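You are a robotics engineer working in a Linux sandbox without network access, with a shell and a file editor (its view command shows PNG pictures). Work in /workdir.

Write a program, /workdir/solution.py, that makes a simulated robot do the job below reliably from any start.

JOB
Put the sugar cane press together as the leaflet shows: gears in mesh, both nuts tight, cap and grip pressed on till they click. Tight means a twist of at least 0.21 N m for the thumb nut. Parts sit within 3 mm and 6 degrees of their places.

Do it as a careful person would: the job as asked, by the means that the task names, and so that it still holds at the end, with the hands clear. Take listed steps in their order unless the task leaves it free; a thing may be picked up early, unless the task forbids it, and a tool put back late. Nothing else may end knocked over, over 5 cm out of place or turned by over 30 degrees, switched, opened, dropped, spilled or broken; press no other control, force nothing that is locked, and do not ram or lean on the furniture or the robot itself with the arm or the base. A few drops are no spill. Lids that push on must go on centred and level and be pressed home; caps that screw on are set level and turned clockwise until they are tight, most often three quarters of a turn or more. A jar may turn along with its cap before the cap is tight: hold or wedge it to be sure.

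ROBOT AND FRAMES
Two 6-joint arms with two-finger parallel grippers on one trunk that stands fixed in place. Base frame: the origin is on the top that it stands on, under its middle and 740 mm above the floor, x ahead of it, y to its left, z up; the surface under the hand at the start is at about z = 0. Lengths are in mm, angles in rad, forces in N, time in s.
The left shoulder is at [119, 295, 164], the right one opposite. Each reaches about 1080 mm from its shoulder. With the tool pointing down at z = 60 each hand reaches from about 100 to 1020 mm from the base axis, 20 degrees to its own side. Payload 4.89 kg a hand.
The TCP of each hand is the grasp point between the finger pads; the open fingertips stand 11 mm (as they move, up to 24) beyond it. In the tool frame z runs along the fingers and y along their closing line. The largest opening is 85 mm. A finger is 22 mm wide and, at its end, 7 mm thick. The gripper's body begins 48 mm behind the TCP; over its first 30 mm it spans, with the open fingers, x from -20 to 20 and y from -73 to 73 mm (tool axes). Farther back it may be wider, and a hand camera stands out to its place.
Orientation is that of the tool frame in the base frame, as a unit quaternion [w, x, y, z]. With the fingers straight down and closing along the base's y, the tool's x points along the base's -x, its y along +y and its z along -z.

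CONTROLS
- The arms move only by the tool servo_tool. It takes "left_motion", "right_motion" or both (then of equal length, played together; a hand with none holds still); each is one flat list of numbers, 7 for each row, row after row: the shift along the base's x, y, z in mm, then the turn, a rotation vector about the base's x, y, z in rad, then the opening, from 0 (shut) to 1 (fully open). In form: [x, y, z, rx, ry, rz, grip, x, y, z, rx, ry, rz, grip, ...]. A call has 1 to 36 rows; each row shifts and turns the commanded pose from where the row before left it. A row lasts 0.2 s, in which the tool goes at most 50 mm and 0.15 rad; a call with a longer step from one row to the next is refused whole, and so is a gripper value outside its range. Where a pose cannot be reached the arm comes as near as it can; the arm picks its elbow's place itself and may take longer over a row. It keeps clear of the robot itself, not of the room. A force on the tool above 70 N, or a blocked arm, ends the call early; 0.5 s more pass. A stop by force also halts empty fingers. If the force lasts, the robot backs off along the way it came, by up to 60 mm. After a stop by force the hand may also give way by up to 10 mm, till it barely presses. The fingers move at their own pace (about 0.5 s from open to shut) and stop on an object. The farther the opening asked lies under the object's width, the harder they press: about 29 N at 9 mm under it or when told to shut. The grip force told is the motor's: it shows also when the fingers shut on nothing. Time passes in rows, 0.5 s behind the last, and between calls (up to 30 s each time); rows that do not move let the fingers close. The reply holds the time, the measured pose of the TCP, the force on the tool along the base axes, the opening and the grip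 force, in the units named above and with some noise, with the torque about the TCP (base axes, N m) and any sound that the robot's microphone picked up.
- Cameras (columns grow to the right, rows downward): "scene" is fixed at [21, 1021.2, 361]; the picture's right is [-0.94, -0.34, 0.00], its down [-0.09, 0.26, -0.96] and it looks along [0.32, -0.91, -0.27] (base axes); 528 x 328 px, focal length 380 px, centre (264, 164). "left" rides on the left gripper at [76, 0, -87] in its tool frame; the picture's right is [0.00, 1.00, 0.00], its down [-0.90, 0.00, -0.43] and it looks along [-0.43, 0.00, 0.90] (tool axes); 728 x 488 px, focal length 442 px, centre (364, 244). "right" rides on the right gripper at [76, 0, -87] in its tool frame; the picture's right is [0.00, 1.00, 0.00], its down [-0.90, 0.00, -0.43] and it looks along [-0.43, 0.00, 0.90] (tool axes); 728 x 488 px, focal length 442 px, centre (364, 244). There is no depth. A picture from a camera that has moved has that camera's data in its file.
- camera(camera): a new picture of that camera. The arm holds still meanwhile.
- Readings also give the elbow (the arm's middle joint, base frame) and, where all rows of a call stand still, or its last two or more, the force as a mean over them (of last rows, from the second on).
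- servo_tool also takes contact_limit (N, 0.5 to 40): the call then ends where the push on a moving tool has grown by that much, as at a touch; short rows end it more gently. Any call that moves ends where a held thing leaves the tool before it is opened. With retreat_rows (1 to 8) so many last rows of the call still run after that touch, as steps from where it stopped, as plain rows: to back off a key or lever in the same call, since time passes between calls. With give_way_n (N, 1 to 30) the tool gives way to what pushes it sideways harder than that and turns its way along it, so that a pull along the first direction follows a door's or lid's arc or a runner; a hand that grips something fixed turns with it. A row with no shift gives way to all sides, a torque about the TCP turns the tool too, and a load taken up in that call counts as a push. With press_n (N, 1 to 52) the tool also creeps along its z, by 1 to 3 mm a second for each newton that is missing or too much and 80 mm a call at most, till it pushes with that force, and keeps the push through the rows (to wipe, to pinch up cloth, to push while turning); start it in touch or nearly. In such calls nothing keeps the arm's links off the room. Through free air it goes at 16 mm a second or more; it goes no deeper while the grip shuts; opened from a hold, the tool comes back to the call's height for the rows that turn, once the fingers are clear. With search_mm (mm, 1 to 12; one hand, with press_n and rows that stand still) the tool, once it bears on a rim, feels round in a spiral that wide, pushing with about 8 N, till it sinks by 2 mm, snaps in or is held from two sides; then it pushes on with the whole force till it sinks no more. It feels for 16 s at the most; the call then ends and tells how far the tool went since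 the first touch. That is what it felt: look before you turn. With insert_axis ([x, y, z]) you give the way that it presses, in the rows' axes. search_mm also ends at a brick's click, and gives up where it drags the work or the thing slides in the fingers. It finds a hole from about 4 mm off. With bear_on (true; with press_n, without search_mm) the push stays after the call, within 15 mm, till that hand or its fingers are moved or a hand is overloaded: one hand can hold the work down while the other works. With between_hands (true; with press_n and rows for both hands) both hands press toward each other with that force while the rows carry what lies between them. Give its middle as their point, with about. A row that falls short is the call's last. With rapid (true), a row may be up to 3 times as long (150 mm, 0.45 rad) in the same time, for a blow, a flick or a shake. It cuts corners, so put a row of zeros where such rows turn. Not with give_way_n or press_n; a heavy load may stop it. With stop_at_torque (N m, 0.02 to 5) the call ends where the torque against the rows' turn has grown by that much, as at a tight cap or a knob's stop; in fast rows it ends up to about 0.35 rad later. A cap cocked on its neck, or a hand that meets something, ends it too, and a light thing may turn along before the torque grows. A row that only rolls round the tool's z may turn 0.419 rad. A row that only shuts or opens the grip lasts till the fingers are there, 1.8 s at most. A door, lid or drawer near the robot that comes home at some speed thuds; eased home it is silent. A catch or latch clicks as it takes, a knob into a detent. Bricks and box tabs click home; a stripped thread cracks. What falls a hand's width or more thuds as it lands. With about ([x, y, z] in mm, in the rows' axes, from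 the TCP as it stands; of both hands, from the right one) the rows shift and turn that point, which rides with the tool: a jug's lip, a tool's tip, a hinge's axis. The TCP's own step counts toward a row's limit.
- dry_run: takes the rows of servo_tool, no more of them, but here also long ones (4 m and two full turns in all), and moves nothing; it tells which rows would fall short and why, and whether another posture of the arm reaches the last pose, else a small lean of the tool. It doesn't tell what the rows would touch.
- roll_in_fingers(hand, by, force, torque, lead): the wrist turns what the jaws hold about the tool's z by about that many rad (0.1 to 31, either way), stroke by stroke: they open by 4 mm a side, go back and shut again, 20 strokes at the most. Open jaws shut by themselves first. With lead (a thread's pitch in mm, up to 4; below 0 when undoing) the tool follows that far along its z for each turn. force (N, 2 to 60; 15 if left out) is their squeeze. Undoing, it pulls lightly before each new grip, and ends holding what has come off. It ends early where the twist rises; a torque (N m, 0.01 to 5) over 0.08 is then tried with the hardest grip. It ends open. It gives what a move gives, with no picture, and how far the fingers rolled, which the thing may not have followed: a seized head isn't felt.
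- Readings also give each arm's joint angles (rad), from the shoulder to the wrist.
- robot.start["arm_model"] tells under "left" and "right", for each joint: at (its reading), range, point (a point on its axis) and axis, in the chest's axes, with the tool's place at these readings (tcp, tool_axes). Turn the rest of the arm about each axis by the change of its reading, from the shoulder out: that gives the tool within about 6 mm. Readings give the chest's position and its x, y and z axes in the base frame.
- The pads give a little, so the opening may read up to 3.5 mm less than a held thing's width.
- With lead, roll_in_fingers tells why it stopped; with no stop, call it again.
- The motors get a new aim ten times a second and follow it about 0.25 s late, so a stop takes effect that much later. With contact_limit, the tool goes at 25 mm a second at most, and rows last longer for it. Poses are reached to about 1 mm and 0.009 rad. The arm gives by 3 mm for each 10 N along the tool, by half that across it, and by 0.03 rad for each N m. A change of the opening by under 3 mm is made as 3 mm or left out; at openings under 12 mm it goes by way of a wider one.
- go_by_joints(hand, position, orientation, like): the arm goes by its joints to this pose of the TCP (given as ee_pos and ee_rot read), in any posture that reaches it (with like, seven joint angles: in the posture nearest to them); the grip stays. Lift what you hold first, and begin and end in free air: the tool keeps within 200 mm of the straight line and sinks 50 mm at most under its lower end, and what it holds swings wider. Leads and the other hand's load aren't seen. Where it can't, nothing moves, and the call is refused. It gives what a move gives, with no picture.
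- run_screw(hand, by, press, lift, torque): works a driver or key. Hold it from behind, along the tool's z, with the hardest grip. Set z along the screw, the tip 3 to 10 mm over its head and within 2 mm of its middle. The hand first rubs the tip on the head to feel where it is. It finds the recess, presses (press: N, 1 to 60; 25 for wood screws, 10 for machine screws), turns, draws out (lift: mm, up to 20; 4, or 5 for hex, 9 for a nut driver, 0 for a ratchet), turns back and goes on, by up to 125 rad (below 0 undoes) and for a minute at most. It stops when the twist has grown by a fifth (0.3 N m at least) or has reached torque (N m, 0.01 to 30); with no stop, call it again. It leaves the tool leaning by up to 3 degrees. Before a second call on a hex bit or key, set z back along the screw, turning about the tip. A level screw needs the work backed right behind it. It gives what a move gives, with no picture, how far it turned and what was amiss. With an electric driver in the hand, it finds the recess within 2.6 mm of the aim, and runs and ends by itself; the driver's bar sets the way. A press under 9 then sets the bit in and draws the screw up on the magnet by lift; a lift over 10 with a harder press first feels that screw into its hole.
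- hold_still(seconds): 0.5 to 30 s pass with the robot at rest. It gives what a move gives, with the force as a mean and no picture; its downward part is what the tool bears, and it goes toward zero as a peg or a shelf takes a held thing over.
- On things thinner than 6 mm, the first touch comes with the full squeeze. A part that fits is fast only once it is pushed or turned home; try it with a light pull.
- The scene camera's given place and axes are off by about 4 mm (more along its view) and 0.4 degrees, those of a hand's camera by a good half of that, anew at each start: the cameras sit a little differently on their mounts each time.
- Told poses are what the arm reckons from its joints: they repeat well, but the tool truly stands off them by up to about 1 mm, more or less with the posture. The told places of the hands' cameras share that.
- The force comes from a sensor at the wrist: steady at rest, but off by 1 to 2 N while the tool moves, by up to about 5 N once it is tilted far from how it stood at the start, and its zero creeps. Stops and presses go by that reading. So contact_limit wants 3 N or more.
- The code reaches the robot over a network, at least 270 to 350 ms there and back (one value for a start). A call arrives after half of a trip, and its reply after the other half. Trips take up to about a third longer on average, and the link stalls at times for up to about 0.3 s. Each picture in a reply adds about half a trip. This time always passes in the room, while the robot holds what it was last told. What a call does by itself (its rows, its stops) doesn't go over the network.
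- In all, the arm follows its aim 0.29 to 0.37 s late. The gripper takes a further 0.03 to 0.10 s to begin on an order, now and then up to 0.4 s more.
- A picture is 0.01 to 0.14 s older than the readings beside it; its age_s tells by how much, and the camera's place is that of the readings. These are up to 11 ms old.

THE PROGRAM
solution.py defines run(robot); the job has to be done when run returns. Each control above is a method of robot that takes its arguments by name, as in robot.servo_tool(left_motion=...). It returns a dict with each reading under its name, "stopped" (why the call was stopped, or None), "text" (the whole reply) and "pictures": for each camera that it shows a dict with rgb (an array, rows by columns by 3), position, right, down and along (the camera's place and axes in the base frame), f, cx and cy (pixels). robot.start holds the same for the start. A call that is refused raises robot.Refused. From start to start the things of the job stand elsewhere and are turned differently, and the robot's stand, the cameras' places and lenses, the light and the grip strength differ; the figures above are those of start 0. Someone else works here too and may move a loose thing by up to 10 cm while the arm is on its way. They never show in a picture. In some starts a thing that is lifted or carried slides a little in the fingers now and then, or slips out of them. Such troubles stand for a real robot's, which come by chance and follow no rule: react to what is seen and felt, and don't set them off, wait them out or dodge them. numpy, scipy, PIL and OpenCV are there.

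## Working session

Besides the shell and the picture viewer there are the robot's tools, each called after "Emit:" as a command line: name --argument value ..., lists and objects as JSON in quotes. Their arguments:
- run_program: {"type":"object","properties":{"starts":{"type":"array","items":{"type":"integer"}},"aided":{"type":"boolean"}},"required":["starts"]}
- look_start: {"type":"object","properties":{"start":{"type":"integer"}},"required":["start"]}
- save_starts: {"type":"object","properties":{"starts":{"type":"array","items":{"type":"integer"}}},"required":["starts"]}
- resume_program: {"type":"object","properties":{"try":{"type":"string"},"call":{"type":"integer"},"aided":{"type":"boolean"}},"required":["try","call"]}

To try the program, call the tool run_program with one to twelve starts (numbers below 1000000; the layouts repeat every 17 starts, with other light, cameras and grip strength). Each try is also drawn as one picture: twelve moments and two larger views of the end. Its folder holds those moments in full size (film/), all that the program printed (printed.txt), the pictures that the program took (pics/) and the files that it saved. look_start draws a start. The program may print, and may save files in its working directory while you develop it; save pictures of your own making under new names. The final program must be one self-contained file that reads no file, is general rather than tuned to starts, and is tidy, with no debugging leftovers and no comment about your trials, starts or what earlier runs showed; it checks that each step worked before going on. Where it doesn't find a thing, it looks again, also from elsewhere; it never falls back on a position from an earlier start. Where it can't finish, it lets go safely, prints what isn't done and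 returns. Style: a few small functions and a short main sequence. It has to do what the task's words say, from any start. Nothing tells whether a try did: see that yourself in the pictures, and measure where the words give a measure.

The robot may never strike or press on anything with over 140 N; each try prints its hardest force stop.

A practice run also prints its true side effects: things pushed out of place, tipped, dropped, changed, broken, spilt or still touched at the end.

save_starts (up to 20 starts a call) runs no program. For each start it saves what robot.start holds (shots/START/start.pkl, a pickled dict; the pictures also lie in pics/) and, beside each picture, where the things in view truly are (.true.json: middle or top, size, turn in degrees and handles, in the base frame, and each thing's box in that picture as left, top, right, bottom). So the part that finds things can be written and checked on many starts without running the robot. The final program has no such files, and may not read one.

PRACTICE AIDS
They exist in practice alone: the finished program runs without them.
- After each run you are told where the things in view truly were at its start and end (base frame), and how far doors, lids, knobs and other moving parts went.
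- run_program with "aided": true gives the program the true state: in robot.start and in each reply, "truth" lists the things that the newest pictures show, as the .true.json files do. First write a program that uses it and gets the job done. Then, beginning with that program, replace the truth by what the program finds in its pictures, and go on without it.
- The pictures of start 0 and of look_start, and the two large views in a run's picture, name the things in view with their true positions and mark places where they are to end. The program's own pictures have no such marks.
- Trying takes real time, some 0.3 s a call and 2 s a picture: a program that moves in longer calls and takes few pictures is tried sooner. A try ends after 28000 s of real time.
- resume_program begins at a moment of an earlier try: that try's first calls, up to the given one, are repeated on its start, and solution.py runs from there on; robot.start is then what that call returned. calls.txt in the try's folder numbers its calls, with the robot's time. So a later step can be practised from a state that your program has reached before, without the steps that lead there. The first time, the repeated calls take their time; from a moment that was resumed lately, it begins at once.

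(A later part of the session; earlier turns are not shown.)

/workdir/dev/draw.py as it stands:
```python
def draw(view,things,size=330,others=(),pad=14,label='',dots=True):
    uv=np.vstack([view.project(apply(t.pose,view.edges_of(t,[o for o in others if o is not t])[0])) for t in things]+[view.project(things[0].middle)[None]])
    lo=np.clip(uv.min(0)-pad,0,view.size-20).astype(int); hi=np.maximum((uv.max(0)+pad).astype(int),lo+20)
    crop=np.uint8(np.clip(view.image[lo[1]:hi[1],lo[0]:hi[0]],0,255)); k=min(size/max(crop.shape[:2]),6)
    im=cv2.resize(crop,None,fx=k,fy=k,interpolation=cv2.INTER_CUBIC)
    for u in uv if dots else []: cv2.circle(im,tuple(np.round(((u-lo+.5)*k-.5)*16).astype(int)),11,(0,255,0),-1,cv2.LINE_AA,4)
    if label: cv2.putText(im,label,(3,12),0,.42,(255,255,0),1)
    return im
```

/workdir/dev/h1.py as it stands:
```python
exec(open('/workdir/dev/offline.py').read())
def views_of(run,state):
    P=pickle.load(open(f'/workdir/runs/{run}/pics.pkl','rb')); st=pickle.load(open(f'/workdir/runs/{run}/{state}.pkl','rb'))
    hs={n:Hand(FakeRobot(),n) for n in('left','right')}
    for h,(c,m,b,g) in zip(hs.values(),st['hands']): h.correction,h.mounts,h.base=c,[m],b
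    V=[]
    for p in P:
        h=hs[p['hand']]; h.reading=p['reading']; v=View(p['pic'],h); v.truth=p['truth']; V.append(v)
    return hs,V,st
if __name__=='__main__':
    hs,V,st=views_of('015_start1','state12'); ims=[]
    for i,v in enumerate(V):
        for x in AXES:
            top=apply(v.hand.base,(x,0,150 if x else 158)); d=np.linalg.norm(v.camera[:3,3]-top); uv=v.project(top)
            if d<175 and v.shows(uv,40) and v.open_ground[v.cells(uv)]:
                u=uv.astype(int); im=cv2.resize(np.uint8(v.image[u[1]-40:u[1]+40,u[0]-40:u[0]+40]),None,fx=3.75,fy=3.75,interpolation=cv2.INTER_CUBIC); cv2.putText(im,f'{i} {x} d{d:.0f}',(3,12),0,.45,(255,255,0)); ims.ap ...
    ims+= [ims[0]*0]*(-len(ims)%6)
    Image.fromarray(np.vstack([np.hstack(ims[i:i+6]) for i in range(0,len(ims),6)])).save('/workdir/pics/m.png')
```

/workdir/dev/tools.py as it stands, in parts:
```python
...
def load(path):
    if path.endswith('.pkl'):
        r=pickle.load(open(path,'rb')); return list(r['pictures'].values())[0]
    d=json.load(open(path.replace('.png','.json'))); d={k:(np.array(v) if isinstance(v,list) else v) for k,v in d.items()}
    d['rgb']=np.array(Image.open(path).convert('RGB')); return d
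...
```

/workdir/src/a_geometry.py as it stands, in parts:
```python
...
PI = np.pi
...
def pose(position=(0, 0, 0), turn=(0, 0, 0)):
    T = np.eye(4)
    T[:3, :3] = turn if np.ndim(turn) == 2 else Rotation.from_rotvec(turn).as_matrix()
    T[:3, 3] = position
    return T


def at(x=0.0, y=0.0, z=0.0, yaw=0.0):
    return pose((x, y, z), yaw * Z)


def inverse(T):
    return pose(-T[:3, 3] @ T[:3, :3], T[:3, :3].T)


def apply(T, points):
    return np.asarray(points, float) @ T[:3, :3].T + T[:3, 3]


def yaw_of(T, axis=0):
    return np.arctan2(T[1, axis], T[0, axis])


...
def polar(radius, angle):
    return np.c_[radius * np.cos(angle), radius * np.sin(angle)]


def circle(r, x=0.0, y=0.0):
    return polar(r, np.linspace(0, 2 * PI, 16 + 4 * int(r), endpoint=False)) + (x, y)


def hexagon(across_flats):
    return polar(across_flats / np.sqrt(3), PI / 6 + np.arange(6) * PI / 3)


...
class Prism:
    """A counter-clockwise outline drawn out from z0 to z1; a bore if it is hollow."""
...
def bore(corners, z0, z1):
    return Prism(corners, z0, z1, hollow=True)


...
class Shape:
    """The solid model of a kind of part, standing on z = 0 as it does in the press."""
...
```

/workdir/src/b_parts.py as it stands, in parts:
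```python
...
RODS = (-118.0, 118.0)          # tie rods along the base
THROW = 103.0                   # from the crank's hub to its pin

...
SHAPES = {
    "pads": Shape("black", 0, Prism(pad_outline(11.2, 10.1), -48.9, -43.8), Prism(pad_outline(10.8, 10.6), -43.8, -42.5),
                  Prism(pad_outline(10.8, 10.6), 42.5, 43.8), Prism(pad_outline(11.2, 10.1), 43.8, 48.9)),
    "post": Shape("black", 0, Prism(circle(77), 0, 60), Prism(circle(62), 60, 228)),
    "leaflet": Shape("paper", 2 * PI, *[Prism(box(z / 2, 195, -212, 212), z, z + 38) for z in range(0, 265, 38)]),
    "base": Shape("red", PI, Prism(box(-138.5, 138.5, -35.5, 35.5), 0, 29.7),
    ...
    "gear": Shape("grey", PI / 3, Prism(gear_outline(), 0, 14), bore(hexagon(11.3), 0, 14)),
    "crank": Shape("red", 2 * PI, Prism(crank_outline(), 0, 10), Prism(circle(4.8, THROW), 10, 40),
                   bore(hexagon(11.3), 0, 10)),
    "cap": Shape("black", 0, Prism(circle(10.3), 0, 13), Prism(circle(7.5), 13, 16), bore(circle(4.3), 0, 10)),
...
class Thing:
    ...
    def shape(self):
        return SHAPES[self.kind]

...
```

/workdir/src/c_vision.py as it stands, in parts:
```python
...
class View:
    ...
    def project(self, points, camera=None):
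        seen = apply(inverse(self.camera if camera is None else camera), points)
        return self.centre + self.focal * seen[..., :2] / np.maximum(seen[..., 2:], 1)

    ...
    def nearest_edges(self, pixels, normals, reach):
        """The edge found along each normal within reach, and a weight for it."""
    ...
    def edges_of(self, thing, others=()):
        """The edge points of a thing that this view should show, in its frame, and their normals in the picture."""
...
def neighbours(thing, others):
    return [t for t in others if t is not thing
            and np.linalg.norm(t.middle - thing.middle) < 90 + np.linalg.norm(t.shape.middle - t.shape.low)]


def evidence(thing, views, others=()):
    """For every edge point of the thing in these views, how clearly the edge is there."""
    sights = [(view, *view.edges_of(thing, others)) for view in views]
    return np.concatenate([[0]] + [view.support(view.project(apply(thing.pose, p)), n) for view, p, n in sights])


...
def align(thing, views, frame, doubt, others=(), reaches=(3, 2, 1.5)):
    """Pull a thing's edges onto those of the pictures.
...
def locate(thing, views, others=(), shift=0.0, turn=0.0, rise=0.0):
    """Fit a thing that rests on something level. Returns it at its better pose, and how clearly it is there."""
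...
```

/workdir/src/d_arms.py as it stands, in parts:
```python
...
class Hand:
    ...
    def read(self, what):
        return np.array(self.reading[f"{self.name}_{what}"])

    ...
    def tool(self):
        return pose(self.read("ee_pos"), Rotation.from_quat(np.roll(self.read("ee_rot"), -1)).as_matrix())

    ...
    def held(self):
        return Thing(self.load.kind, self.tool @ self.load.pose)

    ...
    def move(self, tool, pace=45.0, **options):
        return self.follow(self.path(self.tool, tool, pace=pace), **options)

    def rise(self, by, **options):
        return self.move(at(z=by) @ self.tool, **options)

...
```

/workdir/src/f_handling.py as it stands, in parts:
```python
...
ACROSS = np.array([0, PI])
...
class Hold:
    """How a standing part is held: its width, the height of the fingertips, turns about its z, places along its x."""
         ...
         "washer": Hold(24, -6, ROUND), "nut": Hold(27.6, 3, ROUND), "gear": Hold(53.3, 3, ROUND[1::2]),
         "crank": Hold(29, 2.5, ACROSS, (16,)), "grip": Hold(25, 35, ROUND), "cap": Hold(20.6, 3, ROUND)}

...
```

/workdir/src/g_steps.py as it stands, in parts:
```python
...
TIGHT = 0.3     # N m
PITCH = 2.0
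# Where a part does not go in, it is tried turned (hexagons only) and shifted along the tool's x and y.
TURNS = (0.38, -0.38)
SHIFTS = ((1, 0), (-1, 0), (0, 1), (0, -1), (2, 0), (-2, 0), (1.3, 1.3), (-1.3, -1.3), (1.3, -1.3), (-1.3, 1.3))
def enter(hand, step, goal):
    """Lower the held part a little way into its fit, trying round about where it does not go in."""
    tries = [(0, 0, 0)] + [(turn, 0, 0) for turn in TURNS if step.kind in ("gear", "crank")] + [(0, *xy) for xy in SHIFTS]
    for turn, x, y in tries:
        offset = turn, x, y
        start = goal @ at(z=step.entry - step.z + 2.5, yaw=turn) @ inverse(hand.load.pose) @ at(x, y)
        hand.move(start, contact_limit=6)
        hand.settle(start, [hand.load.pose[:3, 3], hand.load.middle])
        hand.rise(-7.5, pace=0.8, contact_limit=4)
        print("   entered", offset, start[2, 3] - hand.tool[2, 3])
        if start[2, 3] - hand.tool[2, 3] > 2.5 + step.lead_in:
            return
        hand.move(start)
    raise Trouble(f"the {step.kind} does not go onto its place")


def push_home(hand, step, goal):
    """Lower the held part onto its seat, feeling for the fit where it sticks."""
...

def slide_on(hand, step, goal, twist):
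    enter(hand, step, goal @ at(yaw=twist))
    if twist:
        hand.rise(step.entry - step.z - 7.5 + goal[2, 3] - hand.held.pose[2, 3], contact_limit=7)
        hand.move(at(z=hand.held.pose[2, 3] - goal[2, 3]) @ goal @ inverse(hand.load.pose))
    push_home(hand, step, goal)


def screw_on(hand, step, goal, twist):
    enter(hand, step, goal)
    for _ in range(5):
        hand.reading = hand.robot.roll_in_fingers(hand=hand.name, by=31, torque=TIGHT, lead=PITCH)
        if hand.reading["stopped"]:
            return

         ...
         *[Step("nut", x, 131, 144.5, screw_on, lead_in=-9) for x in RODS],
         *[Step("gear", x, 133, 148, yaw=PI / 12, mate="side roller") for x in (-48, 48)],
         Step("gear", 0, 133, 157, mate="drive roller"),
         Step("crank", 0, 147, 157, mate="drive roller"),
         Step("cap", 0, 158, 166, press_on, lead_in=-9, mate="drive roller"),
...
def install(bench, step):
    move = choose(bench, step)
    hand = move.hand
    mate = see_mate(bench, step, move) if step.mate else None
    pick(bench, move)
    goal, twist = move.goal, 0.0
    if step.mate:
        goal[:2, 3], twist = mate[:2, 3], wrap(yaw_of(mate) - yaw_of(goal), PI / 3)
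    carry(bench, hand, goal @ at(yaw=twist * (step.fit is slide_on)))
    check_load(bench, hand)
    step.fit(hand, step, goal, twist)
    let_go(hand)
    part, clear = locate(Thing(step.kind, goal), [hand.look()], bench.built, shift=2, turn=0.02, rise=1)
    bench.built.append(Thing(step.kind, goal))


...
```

View /workdir/runs/018_start1/film.png

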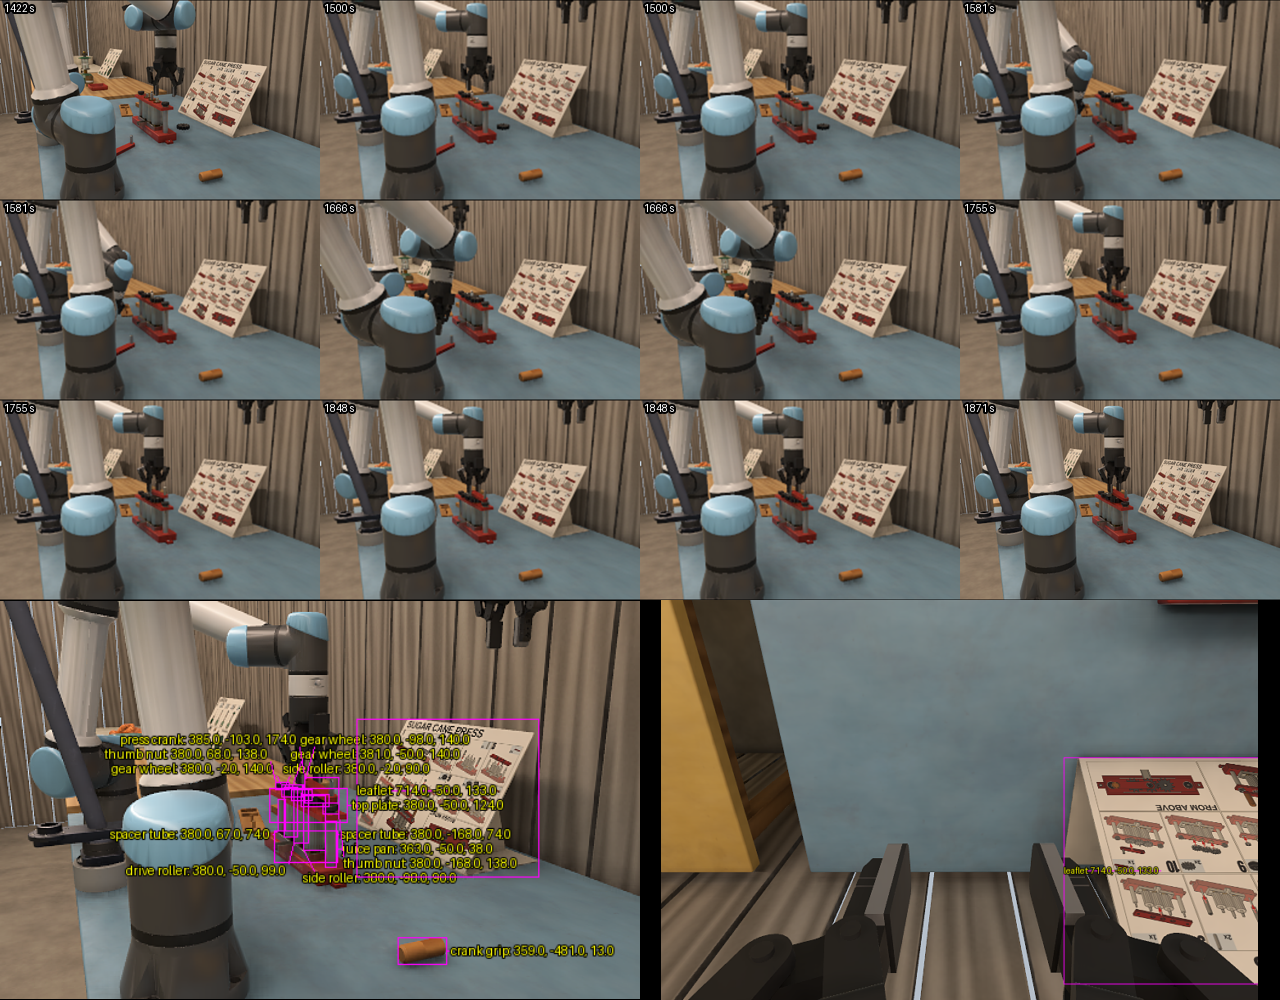

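```bash
cd /workdir; python3 - <<'E'
import json,glob
seen=set()
for f in sorted(glob.glob('shots/*/pics/*.true.json')):
    d=json.load(open(f))
    for t in (d if isinstance(d,list) else d.get('things',d)):
        if t['name'] not in seen and t.get('tilt',0)==0:
            seen.add(t['name']); print(t)
E
grep -n "STEP 14" -A38 runs/018_start1/log.txt | cut -c1-220 | grep -v dry_run; tail -5 runs/018_start1/calls.txt | cut -c1-300
```

```text
{'name': 'juice pan', 'centre': [397.0, -205.0, 8.0], 'size': [176.0, 91.0, 15.0], 'yaw': -117.0, 'tilt': 0, 'foot_top_z': [0.0, 15.0]}
{'name': 'drive roller', 'centre': [436.0, 554.0, 67.0], 'size': [46.0, 46.0, 134.0], 'yaw': -92.0, 'tilt': 0, 'foot_top_z': [0.0, 134.0], 'box': [464, 118, 547, 197]}
{'name': 'side roller', 'centre': [523.0, 553.0, 58.0], 'size': [46.0, 46.0, 116.0], 'yaw': 20.0, 'tilt': 0, 'foot_top_z': [0.0, 116.0], 'box': [454, 215, 526, 300]}
{'name': 'spacer tube', 'centre': [404.0, 324.0, 52.0], 'size': [20.0, 19.0, 89.0], 'yaw': -102.0, 'tilt': 0, 'foot_top_z': [8.0, 97.0], 'box': [164, 92, 231, 139]}
{'name': 'washer', 'centre': [427.0, 432.0, 18.0], 'size': [24.0, 23.0, 2.0], 'yaw': -102.0, 'tilt': 0, 'foot_top_z': [17.0, 19.0], 'box': [333, 120, 362, 149]}
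{'name': 'top plate', 'centre': [564.0, -138.0, 5.0], 'size': [270.0, 50.0, 10.0], 'yaw': -86.0, 'tilt': 0, 'foot_top_z': [0.0, 10.0]}
{'name': 'bronze bushing', 'centre': [470.0, 68.0, 7.0], 'size': [29.0, 29.0, 14.0], 'yaw': 144.0, 'tilt': 0, 'foot_top_z': [0.0, 14.0]}
{'name': 'gear wheel', 'centre': [226.0, 527.0, 7.0], 'size': [55.0, 55.0, 14.0], 'yaw': 0.0, 'tilt': 0, 'foot_top_z': [0.0, 14.0]}
{'name': 'thumb nut', 'centre': [276.0, 456.0, 7.0], 'size': [28.0, 28.0, 14.0], 'yaw': -33.0, 'tilt': 0, 'foot_top_z': [0.0, 14.0]}
{'name': 'press crank', 'centre': [201.0, -196.0, 20.0], 'size': [130.0, 30.0, 40.0], 'yaw': 30.0, 'tilt': 0, 'foot_top_z': [0.0, 40.0]}
{'name': 'shaft cap', 'centre': [464.0, 28.0, 8.0], 'size': [21.0, 21.0, 16.0], 'yaw': -166.0, 'tilt': 0, 'foot_top_z': [0.0, 16.0], 'box': [240, 10, 267, 37]}
{'name': 'roller holder', 'centre': [500.0, 270.0, 10.0], 'size': [220.0, 64.0, 20.0], 'yaw': -90.0, 'tilt': 0, 'foot_top_z': [0.0, 20.0], 'box': [375, 36, 648, 118]}
{'name': 'leaflet', 'centre': [714.0, -36.0, 133.0], 'size': [420.0, 193.0, 265.0], 'yaw': -90.0, 'tilt': 0, 'foot_top_z': [0.0, 265.0], 'box': [0, 203, 401, 488]}
2:STEP 14 gear -48
3-  #485 plan left gear mid [230.67 174.6    7.  ] yaw -17.3 tilt 0.0 from [298.92  -0.96  23.28   0.    -0.    -0.46] room [ 30.    30.   114.37] to [380.    -2.71 155.31] [ 0.   -0.    0.38] room [19.21 30.   99.04]
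4-  #491 locate[see_mate] side roller mid [380.6   -2.18  88.95] yaw -66.6 tilt 0.0 moved [ 0.6   0.53 -0.08] clear 0.60 true [380.0, -2.0, 90.0] yaw -7.0 tilt 0
5-  #497 locate[pick] gear mid [230.51 173.94   5.33] yaw -17.4 tilt 0.0 moved [-0.16 -0.65 -1.67] clear 0.52 true [230.0, 174.0, 7.0] yaw -167.0 tilt 0
6-  #504 align[check_load] gear mid [380.72  -1.41 169.07] yaw -66.5 tilt 1.4 true [381.0, -1.0, 169.0] yaw 114.0 tilt 0
7-   still 0.56 sunk 0.58 by -0.4 shifted 0.61 [ 0.65 -0.   -1.42] [ 0.   -1.31  0.  ]
8-   entered (0, 0, 0) 6.897829755236586
9-   #511 t=1486.2 servo_tool left {'contact_limit': 7} pos=[380.4, -1.7, 155.4] F=[0.3, -0.1, -1.5] M=[-0.2, 0.03, -0.01] open=53.2 | touch | []
10-   above seat [-0.16  0.08  0.  ]
11-  #514 locate[install] gear mid [380.02  -1.87 140.04] yaw -45.7 tilt 0.0 moved [-0.57  0.31  1.01] clear 0.59 true [380.0, -2.0, 140.0] yaw 134.0 tilt 0
12-== state 15 at call 514 t=1490.3
13-STEP 15 gear 48
14-  #515 plan left gear mid [510.23 -77.     7.  ] yaw -7.4 tilt 0.0 from [670.61  -0.83  23.28   0.    -0.     0.28] room [30.   29.93 63.89] to [379.88 -98.71 155.31] [ 0.   -0.    0.25] room [19.21 30.   99.87]
15-  #521 locate[see_mate] side roller mid [380.22 -98.06  89.16] yaw -64.6 tilt 0.0 moved [0.34 0.65 0.13] clear 0.60 true [380.0, -98.0, 90.0] yaw 55.0 tilt 0
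16-  #527 locate[pick] gear mid [510.45 -78.45   5.75] yaw -7.2 tilt 0.0 moved [ 0.22 -1.45 -1.25] clear 0.54 true [510.0, -77.0, 7.0] yaw -97.0 tilt 0
17-  #533 align[check_load] gear mid [379.79 -96.28 169.35] yaw -4.7 tilt 1.3 true [380.0, -97.0, 169.0] yaw -125.0 tilt 0
18-   still 0.50 sunk 0.54 by 0.4 shifted 0.61 [ 1.34 -0.   -1.31] [-0.   -1.59 -0.  ]
19-   entered (0, 0, 0) 8.083774970814574
20-   above seat [ 0.3  -0.19 -0.28]
21-  #541 locate[install] gear mid [380.12 -98.23 139.62] yaw 14.8 tilt 0.0 moved [-0.1  -0.17  0.59] clear 0.58 true [380.0, -98.0, 140.0] yaw -105.0 tilt 0
22-== state 16 at call 541 t=1545.9
23-STEP 16 gear 0
24-  plan: none ['gear mid [197.46 337.8    7.  ] yaw -5.4 tilt 0.0']
25-  #542 plan left gear mid [197.46 337.8    7.  ] yaw -5.4 tilt 0.0 from [286.12  -0.46  25.62  -0.47   0.17   0.34] room [ 30.  30. 138.] to [231.59 119.07  25.62] [-0.13  0.48  0.43] room [30.   30.   66.59]
26-  #548 locate[pick] gear mid [197.42 337.71   6.12] yaw -5.5 tilt 0.0 moved [-0.04 -0.09 -0.88] clear 0.52 true [197.0, 338.0, 7.0] yaw 114.0 tilt 0
27-  #555 align[check_load] gear mid [230.5  125.74  24.51] yaw -59.6 tilt 3.7 true [230.0, 125.0, 22.0] yaw 60.0 tilt 0
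28-   still 0.28 sunk 0.31 by 1.2 shifted 0.53 [ 2.41  0.01 -2.65] [ 0.   -3.66  0.  ]
29-   #557 t=1582.7 servo_tool left {'contact_limit': 4} pos=[232.2, 117.5, 25.8] F=[-0.4, 0.7, -2.5] M=[-0.11, -0.02, -0.02] open=53.7 | touch | []
30-  #560 plan left gear mid [230. 125.   7.] yaw -60.0 tilt 0.0 from [340.48  -1.05  23.28   0.    -0.     0.14] room [30.   30.   92.78] to [379.94 -50.71 155.31] [ 0.   -0.    0.57] room [13.92 30.   92.15]
31-  #566 locate[see_mate] drive roller mid [379.9  -50.43  97.98] yaw 70.8 tilt 0.0 moved [ 0.41 -1.02 -1.2 ] clear 0.53 true [380.0, -50.0, 99.0] yaw -171.0 tilt 0
32-  #572 locate[pick] gear mid [230.69 125.06   5.71] yaw -60.1 tilt 0.0 moved [ 0.69  0.06 -1.29] clear 0.56 true [230.0, 126.0, 7.0] yaw 60.0 tilt 0
33-  #577 align[check_load] gear mid [380.74 -49.18 186.91] yaw -109.2 tilt 1.2 true [381.0, -50.0, 187.0] yaw 11.0 tilt 0
34-   still 0.52 sunk 0.52 by 0.0 shifted 0.60 [ 1.16 -0.   -1.33] [ 0.   -1.17  0.  ]
35-   entered (0, 0, 0) 8.323143455612296
36-   above seat [ 0.12 -0.43 -0.22]
37-  #588 locate[install] gear mid [380.   -49.48 140.19] yaw -90.7 tilt 0.0 moved [0.1  0.95 1.16] clear 0.62 true [380.0, -50.0, 140.0] yaw 30.0 tilt 0
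38-== state 17 at call 588 t=1649.5
39-STEP 17 crank 0
40-  plan: none ['crank mid [ 200.83 -196.11   20.  ] yaw 29.4 tilt 0.0']
697 1864.2 s servo_tool
698 1865.7 s servo_tool
699 1867.1 s servo_tool
700 1869.6 s servo_tool
701 1871.0 s servo_tool
```

```bash
cd /workdir; cat dev/offline.py dev/h3.py; sed -n 1,76p dev/measure.py | cut -c1-220
```

```text
import sys; sys.path.insert(0,'/workdir/dev')
from tools import *
import time
for f in sorted(glob.glob('/workdir/src/*.py')): exec(compile(open(f).read(),f,'exec'))
np.set_printoptions(precision=2,suppress=True,linewidth=170)
class FakeRobot:
    start=pickle.load(open('/workdir/shots/0/start.pkl','rb'))
    def dry_run(s,**k): return {'text':'every row is in reach'}
def H(name='left'):
    h=Hand(FakeRobot(),name); h.mounts=[pose((75.6,0,-86.6),np.array([[0,1,0],[-.9031,0,-.4295],[-.4295,0,.9031]]).T)]; return h
exec(open('/workdir/dev/draw.py').read())
__name__='x'; exec(open('/workdir/dev/h1.py').read())
hs,V,st=views_of('018_start1','state17'); ims=[]
print(len(V))
t=Thing('crank',at(0,0,0,np.radians(60.1))); t.pose[:3,3]=np.array([229.66,123.02,18.48])-t.middle
vs=V[-3:-1]
t,c=locate(t,vs,shift=1,turn=.02,rise=1); print(c,t.middle)
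def crop(v,t,p,r=45,k=5,dots=True):
    u=v.project(apply(t.pose,p)).astype(int); im=cv2.resize(np.uint8(v.image[u[1]-r:u[1]+r,u[0]-r:u[0]+r]),None,fx=k,fy=k,interpolation=cv2.INTER_CUBIC)
    out=np.zeros((2*r*k,2*r*k,3),np.uint8); out[:im.shape[0],:im.shape[1]]=im
    for q in v.project(apply(t.pose,v.edges_of(t)[0])) if dots else []: cv2.circle(out,tuple(np.round(((q-u+r+.5)*k-.5)*16).astype(int)),16,(0,255,0),-1,cv2.LINE_AA,4)
    return out
for v in vs: ims+=[crop(v,t,(0,0,8),55,4),crop(v,t,(THROW,0,22),55,4)]
ims+=[cv2.resize(draw(v,[t],440),(440,440)) for v in vs]
Image.fromarray(np.vstack([np.hstack(ims[i:i+3]) for i in (0,3)])).save('/workdir/pics/m.png')
import sys; sys.path.insert(0,'/workdir/dev')
from tools import *
exec(open('/workdir/src/a_geometry.py').read()); exec(open('/workdir/src/b_parts.py').read())
class V:
    def __init__(s,p,name=''):
        s.p=p; s.name=name; s.told=pose(p['position'],Rotation.from_matrix(axes(p).T).as_matrix()); s.f=p['f']; s.c=np.array([p['cx'],p['cy']])-.5
        s.img=cv2.GaussianBlur(np.log(p['rgb'].astype(np.float32)+25),(0,0),.7)
    def proj(s,P,fix=np.eye(4),k=0,df=0):
        q=apply(inverse(s.told@fix),P); u=q[:,:2]/q[:,2:]
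        return s.c+s.f*(1+df)*u*(1+k*(u**2).sum(1,keepdims=True))
    def edges(s,uv,n,reach):
        o=np.arange(-reach-1,reach+1.01,.5); m=(uv[:,None]+o[:,None]*n[:,None]).astype(np.float32)
        pr=cv2.remap(s.img,m[...,0],m[...,1],cv2.INTER_CUBIC,borderMode=cv2.BORDER_REPLICATE)
        g=np.linalg.norm(pr[:,2:]-pr[:,:-2],axis=2); o=o[1:-1]
        pk=(g[:,1:-1]>=g[:,2:])&(g[:,1:-1]>g[:,:-2])
        sc=pk*g[:,1:-1]*np.exp(-.5*(o[1:-1]/reach)**2); i=sc.argmax(1)+1; r=np.arange(len(uv))
        a,b,c=g[r,i-1],g[r,i],g[r,i+1]
        off=o[i]+.25*(a-c)/np.minimum(a-2*b+c,-1e-6)
        return uv+np.clip(off,-reach-1,reach+1)[:,None]*n,np.clip((b-.02)/.1,0,1)*pk.any(1)
def bundle(make,x0,sig,views,fix=np.zeros(8),fsig=np.zeros(8),reaches=(7,4,2.5,1.5,1.5),show=None):
    """make(x)-> list of (shape,T). prisms must keep their point counts, so points are matched by index"""
    x0=np.array(x0,float); n=len(x0); sig=np.r_[sig,fsig]; free=sig>0; full=np.r_[x0,fix]; start=full.copy()
    def cam(f): return dict(fix=pose(f[n:n+3],f[n+3:n+6]),k=f[n+6],df=f[n+7])
    for reach in reaches:
        things=make(full[:n]); J=[]
        pert=[make(full[:n]+1e-3*np.eye(n)[j]) if free[j] else None for j in range(n)]
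        obs=[]
        for v in views:
            eye=(v.told@cam(full)['fix'])[:3,3]
            for i,(sh,T) in enumerate(things):
                e=apply(inverse(T),eye); P,A=sh.edges_from(e); W=apply(T,P)
                q=apply(inverse(v.told),W); uv=v.proj(W,**cam(full))
                ok=(q[:,2]>60)&(uv>5).all(1)&(uv[:,0]<722)&(uv[:,1]<482)&~((uv[:,1]>295)&(np.abs(uv[:,0]-364)>140))
                if ok.sum()<8: continue
                P,A,W,uv=P[ok],A[ok],W[ok],uv[ok]
                for j,(s2,T2) in enumerate(things):
                    if j!=i:
                        ok=~s2.hides(apply(inverse(T2),W),apply(inverse(T2),eye)); P,A,W,uv=P[ok],A[ok],W[ok],uv[ok]
                if len(P)<8: continue
                nn=unit(v.proj(W+.1*A@T[:3,:3].T,**cam(full))-uv)[:,::-1]*(1,-1)
                tgt,w=v.edges(uv,nn,reach)
                D=np.zeros((len(P),3,n))
                for j in range(n):
                    if pert[j] is not None:
                        s2,T2=pert[j][i]
                        P2=P
                        if s2 is not sh:
                            Q=s2.edges_from(e)[0]; d,ix=cKDTree(Q).query(P); P2=np.where(d[:,None]<.01,Q[ix],P)
                        D[:,:,j]=(apply(T2,P2)-W)/1e-3
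                obs.append((v,W,D,nn,tgt,w))
        base=full.copy()
        def res(y,prior=True):
            f=base.copy(); f[free]=y
            r=[w*((v.proj(W+D@(f[:n]-base[:n]),**cam(f))-t)*nn).sum(1) for v,W,D,nn,t,w in obs]
            return np.concatenate(r+([(f-start)[free]/sig[free]*.3] if prior else []))
        s=least_squares(res,full[free],loss='cauchy',f_scale=max(.3,reach/5),x_scale=sig[free]); full[free]=s.x
    r=res(s.x,False); print('n',len(r),'med|r|',np.round(np.median(np.abs(r[r!=0])),3))
    if show:
        ims=[]
        for v in views:
            o=[x for x in obs if x[0] is v]
            if not o: continue
            uv=np.vstack([v.proj(x[1],**cam(full)) for x in o]); lo=np.maximum(uv.min(0)-12,0).astype(int); hi=(uv.max(0)+12).astype(int)
            crop=v.p['rgb'][lo[1]:hi[1],lo[0]:hi[0]]; k=min(show/max(crop.shape[:2]),6)
            im=cv2.resize(crop,None,fx=k,fy=k,interpolation=cv2.INTER_CUBIC)
            for u in uv: cv2.circle(im,tuple(np.round(((u-lo+.5)*k-.5)*16).astype(int)),14,(0,255,0),-1,cv2.LINE_AA,4)
            ims.append(im)
        bundle.ims=ims
    return full[:n],full[n:]
np.set_printoptions(precision=3,suppress=True,linewidth=160)
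LN='gear_t gear_s nut_t nut_s drive_t drive_s1 drive_s2 side_t lying_t washer_t washer_s spacer_t spacer_s holder_t rod_t rod_s boss_t boss_s base_s bush_t bush_s'.split()
RN='pan_t pan_s pan_s2 plate_t crank_t crank_s cap_t cap_s grip_t grip_s grip_s2'.split()
VV={n:V(load(f'/workdir/runs/005_start0/{n}.pkl'),n) for n in LN+RN}
SV=pickle.load(open('/workdir/runs/009_start0/survey.pkl','rb'))
LV=[VV[n] for n in LN]+[V(s['pic']) for s in SV if s['hand']=='left']
RV=[VV[n] for n in RN]+[V(s['pic']) for s in SV if s['hand']=='right']
```

```bash
cd /workdir; cat > dev/k1.py <<'E'
__name__='x'; exec(open('/workdir/dev/h1.py').read())
hs,V,st=views_of('018_start1','state17')
print(len(V),[ (v.hand.name,v.tool[:3,3].round(0)) for v in V[-9:]])
def mk(throw,r0,r1,rp,top,th=10,af=11.3):
    a=np.arccos((r0-r1)/throw)
    o=np.vstack([polar(r0,np.linspace(a,2*PI-a,20)),polar(r1,np.linspace(-a,a,16))+(throw,0)])
    return Shape('red',2*PI,Prism(o,0,th),Prism(circle(rp,throw),th,top),bore(hexagon(af),0,th))
def resid(t,vs):
    r=[]
    for v in vs:
        p,n=v.edges_of(t); px=v.project(apply(t.pose,p)); f,w=v.nearest_edges(px,n,2.5); d=((f-px)*n).sum(1); r.append((w*np.exp(-.5*(d/.7)**2)))
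    return np.concatenate(r).mean()
sets=[(V[-8:-6],(200.06,-196.38,20,29.4)),(V[-3:-1],(229.66,123.02,18.5,60.1))]
def score(x):
    SHAPES['crank']=mk(*x); s=0
    for vs,(a,b,c,y) in sets:
        t=Thing('crank',at(0,0,0,np.radians(y))); t.pose[:3,3]=np.array([a,b,c])-t.middle
        t.pose=align(t,vs,pose(t.middle),(3,3,1.5,0,0,.1))[0]; s+=resid(t,vs)
    return s/2
x=np.array([104,15,12,4.8,40,10,11.3]); best=score(x); print(best)
for it in range(2):
  for j,stp in enumerate([.5,.25,.4,.2,.5,.4,.2]):
    for sg in (1,-1):
        while True:
            y=x.copy(); y[j]+=sg*stp; s=score(y)
            if s>best+1e-4: x,best=y,s
            else: break
    print(j,x,round(best,3),flush=True)
E
timeout 560 python3 dev/k1.py
```

```text
29 [('left', array([380., -49., 181.])), ('right', array([ 174., -210.,   88.])), ('right', array([ 176., -210.,   87.])), ('right', array([215., 101.,  42.])), ('left', array([380., -67., 210.])), ('left', array([380., -66., 210.])), ('left', array([213.,  96.,  86.])), ('left', array([214.,  96.,  86.])), ('left', array([381., -65., 206.]))]
0.7270769827746107
0 [105.   15.   12.    4.8  40.   10.   11.3] 0.738
1 [105.   15.   12.    4.8  40.   10.   11.3] 0.738
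2 [105.   15.   12.    4.8  40.   10.   11.3] 0.738
3 [105.   15.   12.    5.   40.   10.   11.3] 0.748
4 [105.   15.   12.    5.   39.5  10.   11.3] 0.775
5 [105.   15.   12.    5.   39.5  10.   11.3] 0.775
6 [105.   15.   12.    5.   39.5  10.   11.5] 0.778
0 [105.   15.   12.    5.   39.5  10.   11.5] 0.778
1 [105.   15.   12.    5.   39.5  10.   11.5] 0.778
2 [105.   15.   12.    5.   39.5  10.   11.5] 0.778
3 [105.   15.   12.    5.   39.5  10.   11.5] 0.778
4 [105.   15.   12.    5.   39.   10.   11.5] 0.779
5 [105.   15.   12.    5.   39.    9.6  11.5] 0.779
6 [105.   15.   12.    5.   39.    9.6  11.5] 0.779
```

```bash
cd /workdir; python3 - <<'E'
import re
def sub(f,a,b):
    s=open(f).read(); assert a in s,(f,a); open(f,'w').write(s.replace(a,b))
sub('src/b_parts.py','THROW = 103.0 ','THROW = 105.0 ')
sub('src/b_parts.py','''Prism(circle(4.8, THROW), 10, 40),
                   bore(hexagon(11.3), 0, 10))''','''Prism(circle(5, THROW), 10, 39.5),
                   bore(hexagon(11.5), 0, 10))''')
sub('src/f_handling.py','"crank": Hold(29, 2.5, ACROSS, (16,))','"crank": Hold(29, 2.5, ACROSS, (14,))')
sub('src/g_steps.py','''def slide_on(hand, step, goal, twist):
    enter(hand, step, goal @ at(yaw=twist))
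    if twist:
        hand.rise(step.entry - step.z - 7.5 + goal[2, 3] - hand.held.pose[2, 3], contact_limit=7)
        hand.move(at(z=hand.held.pose[2, 3] - goal[2, 3]) @ goal @ inverse(hand.load.pose))
    push_home(hand, step, goal)
''','''def slide_on(hand, step, goal, twist):
    enter(hand, step, goal)
    push_home(hand, step, goal)


def key_on(hand, step, goal, twist):
    """Slide a hexagon hole onto its shaft, and turn both into line before the part goes down."""
    twist += enter(hand, step, goal @ at(yaw=twist))
    hand.rise(step.entry - step.z - 7.5 + goal[2, 3] - hand.held.pose[2, 3], contact_limit=7)
    height = at(z=hand.held.pose[2, 3] - goal[2, 3])
    for yaw in (-np.sign(twist) * PLAY, 0) if abs(twist) > 0.04 else ():
        hand.move(height @ goal @ at(yaw=yaw) @ inverse(hand.load.pose))
    push_home(hand, step, goal)
''')
sub('src/g_steps.py','''step.lead_in:
            return
''','''step.lead_in:
            return turn
''')
sub('src/g_steps.py','PITCH = 2.0\n','PITCH = 2.0\nPLAY = 0.13     # of a hexagon shaft in its hole, either way\n')
sub('src/g_steps.py','TURNS = (0.38, -0.38)','TURNS = (0.25, -0.25)')
sub('src/g_steps.py','133, 148, yaw=PI / 12','133, 148, key_on, yaw=PI / 12')
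sub('src/g_steps.py','133, 157, mate','133, 157, key_on, mate')
sub('src/g_steps.py','147, 157, mate','147, 157, key_on, mate')
sub('src/g_steps.py','(step.fit is slide_on)','(step.fit is key_on)')
E
cp runs/018_start1/state17.pkl dev/state17_fix.pkl
python3 - <<'E'
import pickle
st=pickle.load(open('/workdir/runs/018_start1/state17.pkl','rb')); print([k for k,_ in st['loose']],[k for k,_ in st['built']])
E
grep -n "see_mate" -A8 src/g_steps.py | head -12; grep -n "key_on" src/g_steps.py
```

```text
['holder', 'rack', 'crank', 'grip', 'cap'] ['base', 'pan', 'side roller', 'drive roller', 'side roller', 'spacer', 'spacer', 'plate', 'bushing', 'bushing', 'bushing', 'washer', 'washer', 'nut', 'nut', 'gear', 'gear', 'gear']
123:def see_mate(bench, step, move):
124-    """The pose of the shaft or pin onto which the part goes."""
125-    mate = min((thing for thing in bench.built if thing.kind == step.mate), key=lambda thing: gap(thing.pose, move.goal))
126-    move.hand.open_to(move.width + SLACK)
127-    views = bench.inspect(move.hand, clear_of(mate, move.goal @ move.grasp, move.width))
128-    seen, clear = locate(mate, views, bench.built, shift=2.5, turn=0.1 if mate.kind == "crank" else PI / 6, rise=1)
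129-    if clear > 0.33:
130-        mate.pose = seen.pose
131-    return mate.pose @ at(THROW * (mate.kind == "crank"))
--
137:    mate = see_mate(bench, step, move) if step.mate else None
138-    pick(bench, move)
45:def key_on(hand, step, goal, twist):
103:         *[Step("gear", x, 133, 148, key_on, yaw=PI / 12, mate="side roller") for x in (-48, 48)],
104:         Step("gear", 0, 133, 157, key_on, mate="drive roller"),
105:         Step("crank", 0, 147, 157, key_on, mate="drive roller"),
142:    carry(bench, hand, goal @ at(yaw=twist * (step.fit is key_on)))
```

```bash
cd /workdir; cat > dev/k2.py <<'E'
__name__='x'; exec(open('/workdir/dev/h1.py').read())
hs,V,st=views_of('018_start1','state17')
built=[Thing(*t) for t in st['built']]; mate=[t for t in built if t.kind=='drive roller'][0]
vs=V[-5:-3]
def crop(v,t,p,others,r=40,k=5,dots=True):
    u=v.project(apply(t.pose,p)).astype(int); im=cv2.resize(np.uint8(v.image[u[1]-r:u[1]+r,u[0]-r:u[0]+r]),None,fx=k,fy=k,interpolation=cv2.INTER_CUBIC)
    out=np.zeros((2*r*k,2*r*k,3),np.uint8); out[:im.shape[0],:im.shape[1]]=im
    for q in v.project(apply(t.pose,v.edges_of(t,others)[0])) if dots else []: cv2.circle(out,tuple(np.round(((q-u+r+.5)*k-.5)*16).astype(int)),16,(0,255,0),-1,cv2.LINE_AA,4)
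    return out
o=neighbours(mate,built); ims=[]
s,c=locate(mate,vs,built,shift=2.5,turn=PI/6,rise=1); print(np.degrees(yaw_of(s.pose)),s.middle,c)
for y in range(60,120,4):
    t=Thing(mate.kind,at(*s.pose[:3,3],np.radians(y))); t.pose=align(t,vs,pose(t.middle),(3,3,1,0,0,0),o)[0]; print(y,round(evidence(t,vs,o).mean(),3),t.middle)
t=Thing(mate.kind,at(*s.pose[:3,3],np.radians(82)))
for v in vs: ims+=[crop(v,s,(0,0,122),o,dots=False),crop(v,s,(0,0,122),o),crop(v,t,(0,0,122),o)]
Image.fromarray(np.vstack([np.hstack(ims[i:i+3]) for i in (0,3)])).save('/workdir/pics/m.png')
E
python3 dev/k2.py
```

```text
92.42630200037598 [380.74 -50.02  97.69] 0.524249699879952
60 0.481 [380.73 -50.14  97.64]
64 0.488 [380.74 -50.14  97.63]
68 0.484 [380.96 -50.16  97.31]
72 0.502 [380.81 -50.13  97.55]
76 0.511 [380.74 -50.12  97.61]
80 0.525 [380.76 -50.17  97.61]
84 0.528 [380.71 -50.13  97.72]
88 0.531 [380.85 -50.11  97.5 ]
92 0.519 [380.87 -50.06  97.5 ]
96 0.509 [380.69 -50.01  97.75]
100 0.498 [380.76 -50.08  97.57]
104 0.477 [380.8  -50.04  97.58]
108 0.458 [380.87 -50.11  97.43]
112 0.46 [380.86 -50.15  97.47]
116 0.484 [380.76 -50.12  97.59]
```

View /workdir/pics/m.png

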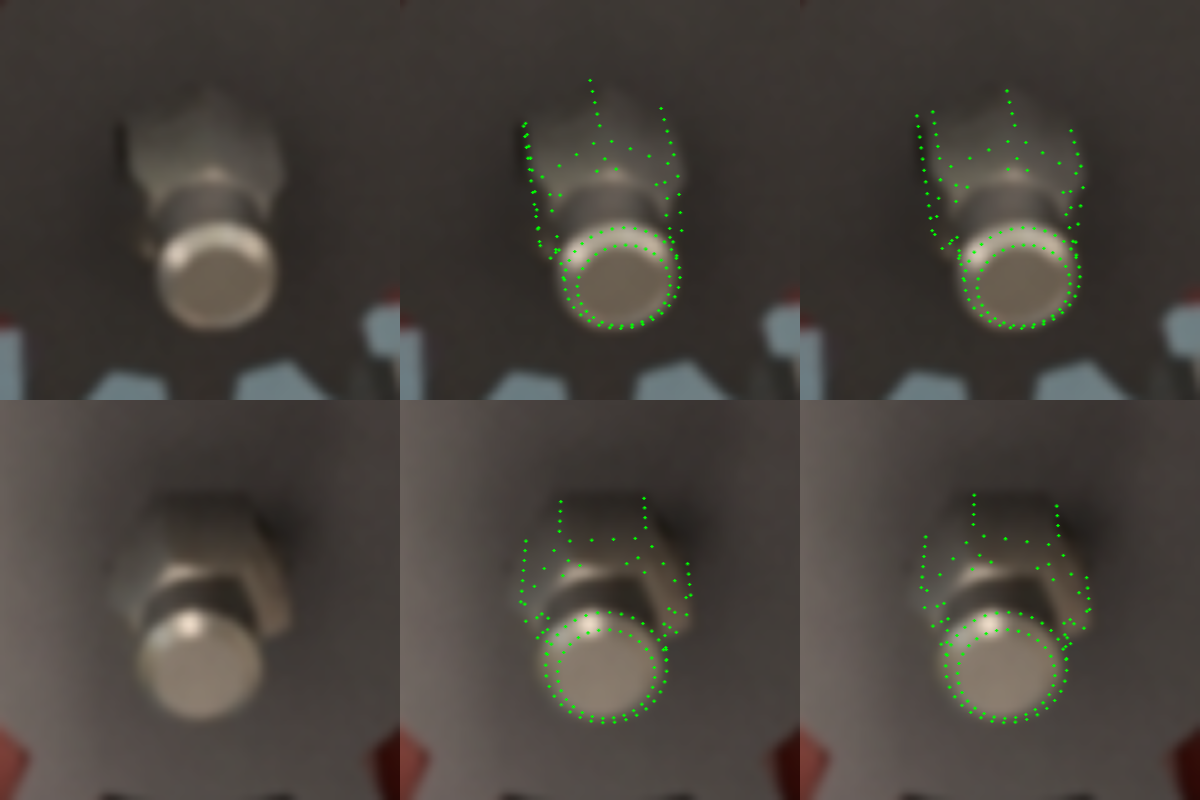

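```bash
cd /workdir; grep -rhi "sound\|click\|thud\|heard" runs/*/log.txt runs/*/printed.txt 2>/dev/null | cut -c1-400 | head; grep -h "left the tool\|roll_in" runs/01[456]*/log.txt | cut -c1-700 | head -8; python3 -c "
import pickle; s=pickle.load(open('shots/0/start.pkl','rb')); print(s.keys())"
```

```text
   #238 t=555.7 servo_tool right {} pos=[455.3, -251.4, 200.6] F=[0.3, -0.3, 0.2] M=[0.04, 0.04, -0.02] open=0.0 | stopped in row 5 (right hand): the held thing left the tool; the commanded pose is now the measured one | []
<run_path>.Trouble: the right hand did not get where it was sent (stopped in row 5 (right hand): the held thing left the tool; the commanded pose is now the measured one)
   #435 t=1045.1 roll_in_fingers left {'hand': 'left', 'by': 31, 'torque': 0.3, 'lead': 1.25} pos=[379.9, 67.4, 164.4] F=[0.0, 0.3, 0.1] M=[-0.1, -0.01, 0.0] open=41.6 |  | []
   #436 t=1107.9 roll_in_fingers left {'hand': 'left', 'by': 31, 'torque': 0.3, 'lead': 1.25} pos=[379.6, 67.2, 161.5] F=[0.3, 0.5, 0.3] M=[-0.14, 0.04, 0.0] open=41.3 |  | []
   #437 t=1152.8 roll_in_fingers left {'hand': 'left', 'by': 31, 'torque': 0.3, 'lead': 1.25} pos=[379.8, 67.3, 160.0] F=[0.0, -0.3, -0.2] M=[0.0, -0.02, -0.01] open=41.6 | the twist at the wrist rose to the torque asked for | []
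   #478 t=1319.1 roll_in_fingers right {'hand': 'right', 'by': 31, 'torque': 0.3, 'lead': 1.25} pos=[380.0, -167.6, 162.2] F=[0.6, 0.1, 0.2] M=[-0.02, 0.08, 0.0] open=41.3 |  | []
   #479 t=1382.3 roll_in_fingers right {'hand': 'right', 'by': 31, 'torque': 0.3, 'lead': 1.25} pos=[380.0, -167.8, 159.1] F=[0.3, 0.3, 0.6] M=[-0.06, 0.05, 0.0] open=41.3 |  | []
   #480 t=1418.0 roll_in_fingers right {'hand': 'right', 'by': 31, 'torque': 0.3, 'lead': 1.25} pos=[379.8, -167.5, 158.0] F=[0.7, 0.4, 0.9] M=[-0.05, 0.1, 0.0] open=41.6 | the twist at the wrist rose to the torque asked for | []
dict_keys(['stopped', 'text', 'time_s', 'left_ee_pos', 'left_ee_rot', 'left_ft_force', 'left_moment', 'left_opening', 'left_grip_force', 'left_joint angles', 'left_elbow', 'right_ee_pos', 'right_ee_rot', 'right_ft_force', 'right_moment', 'right_opening', 'right_grip_force', 'right_joint angles', 'right_elbow', 'chest position', 'chest axes', 'pictures', 'arm_model'])
```

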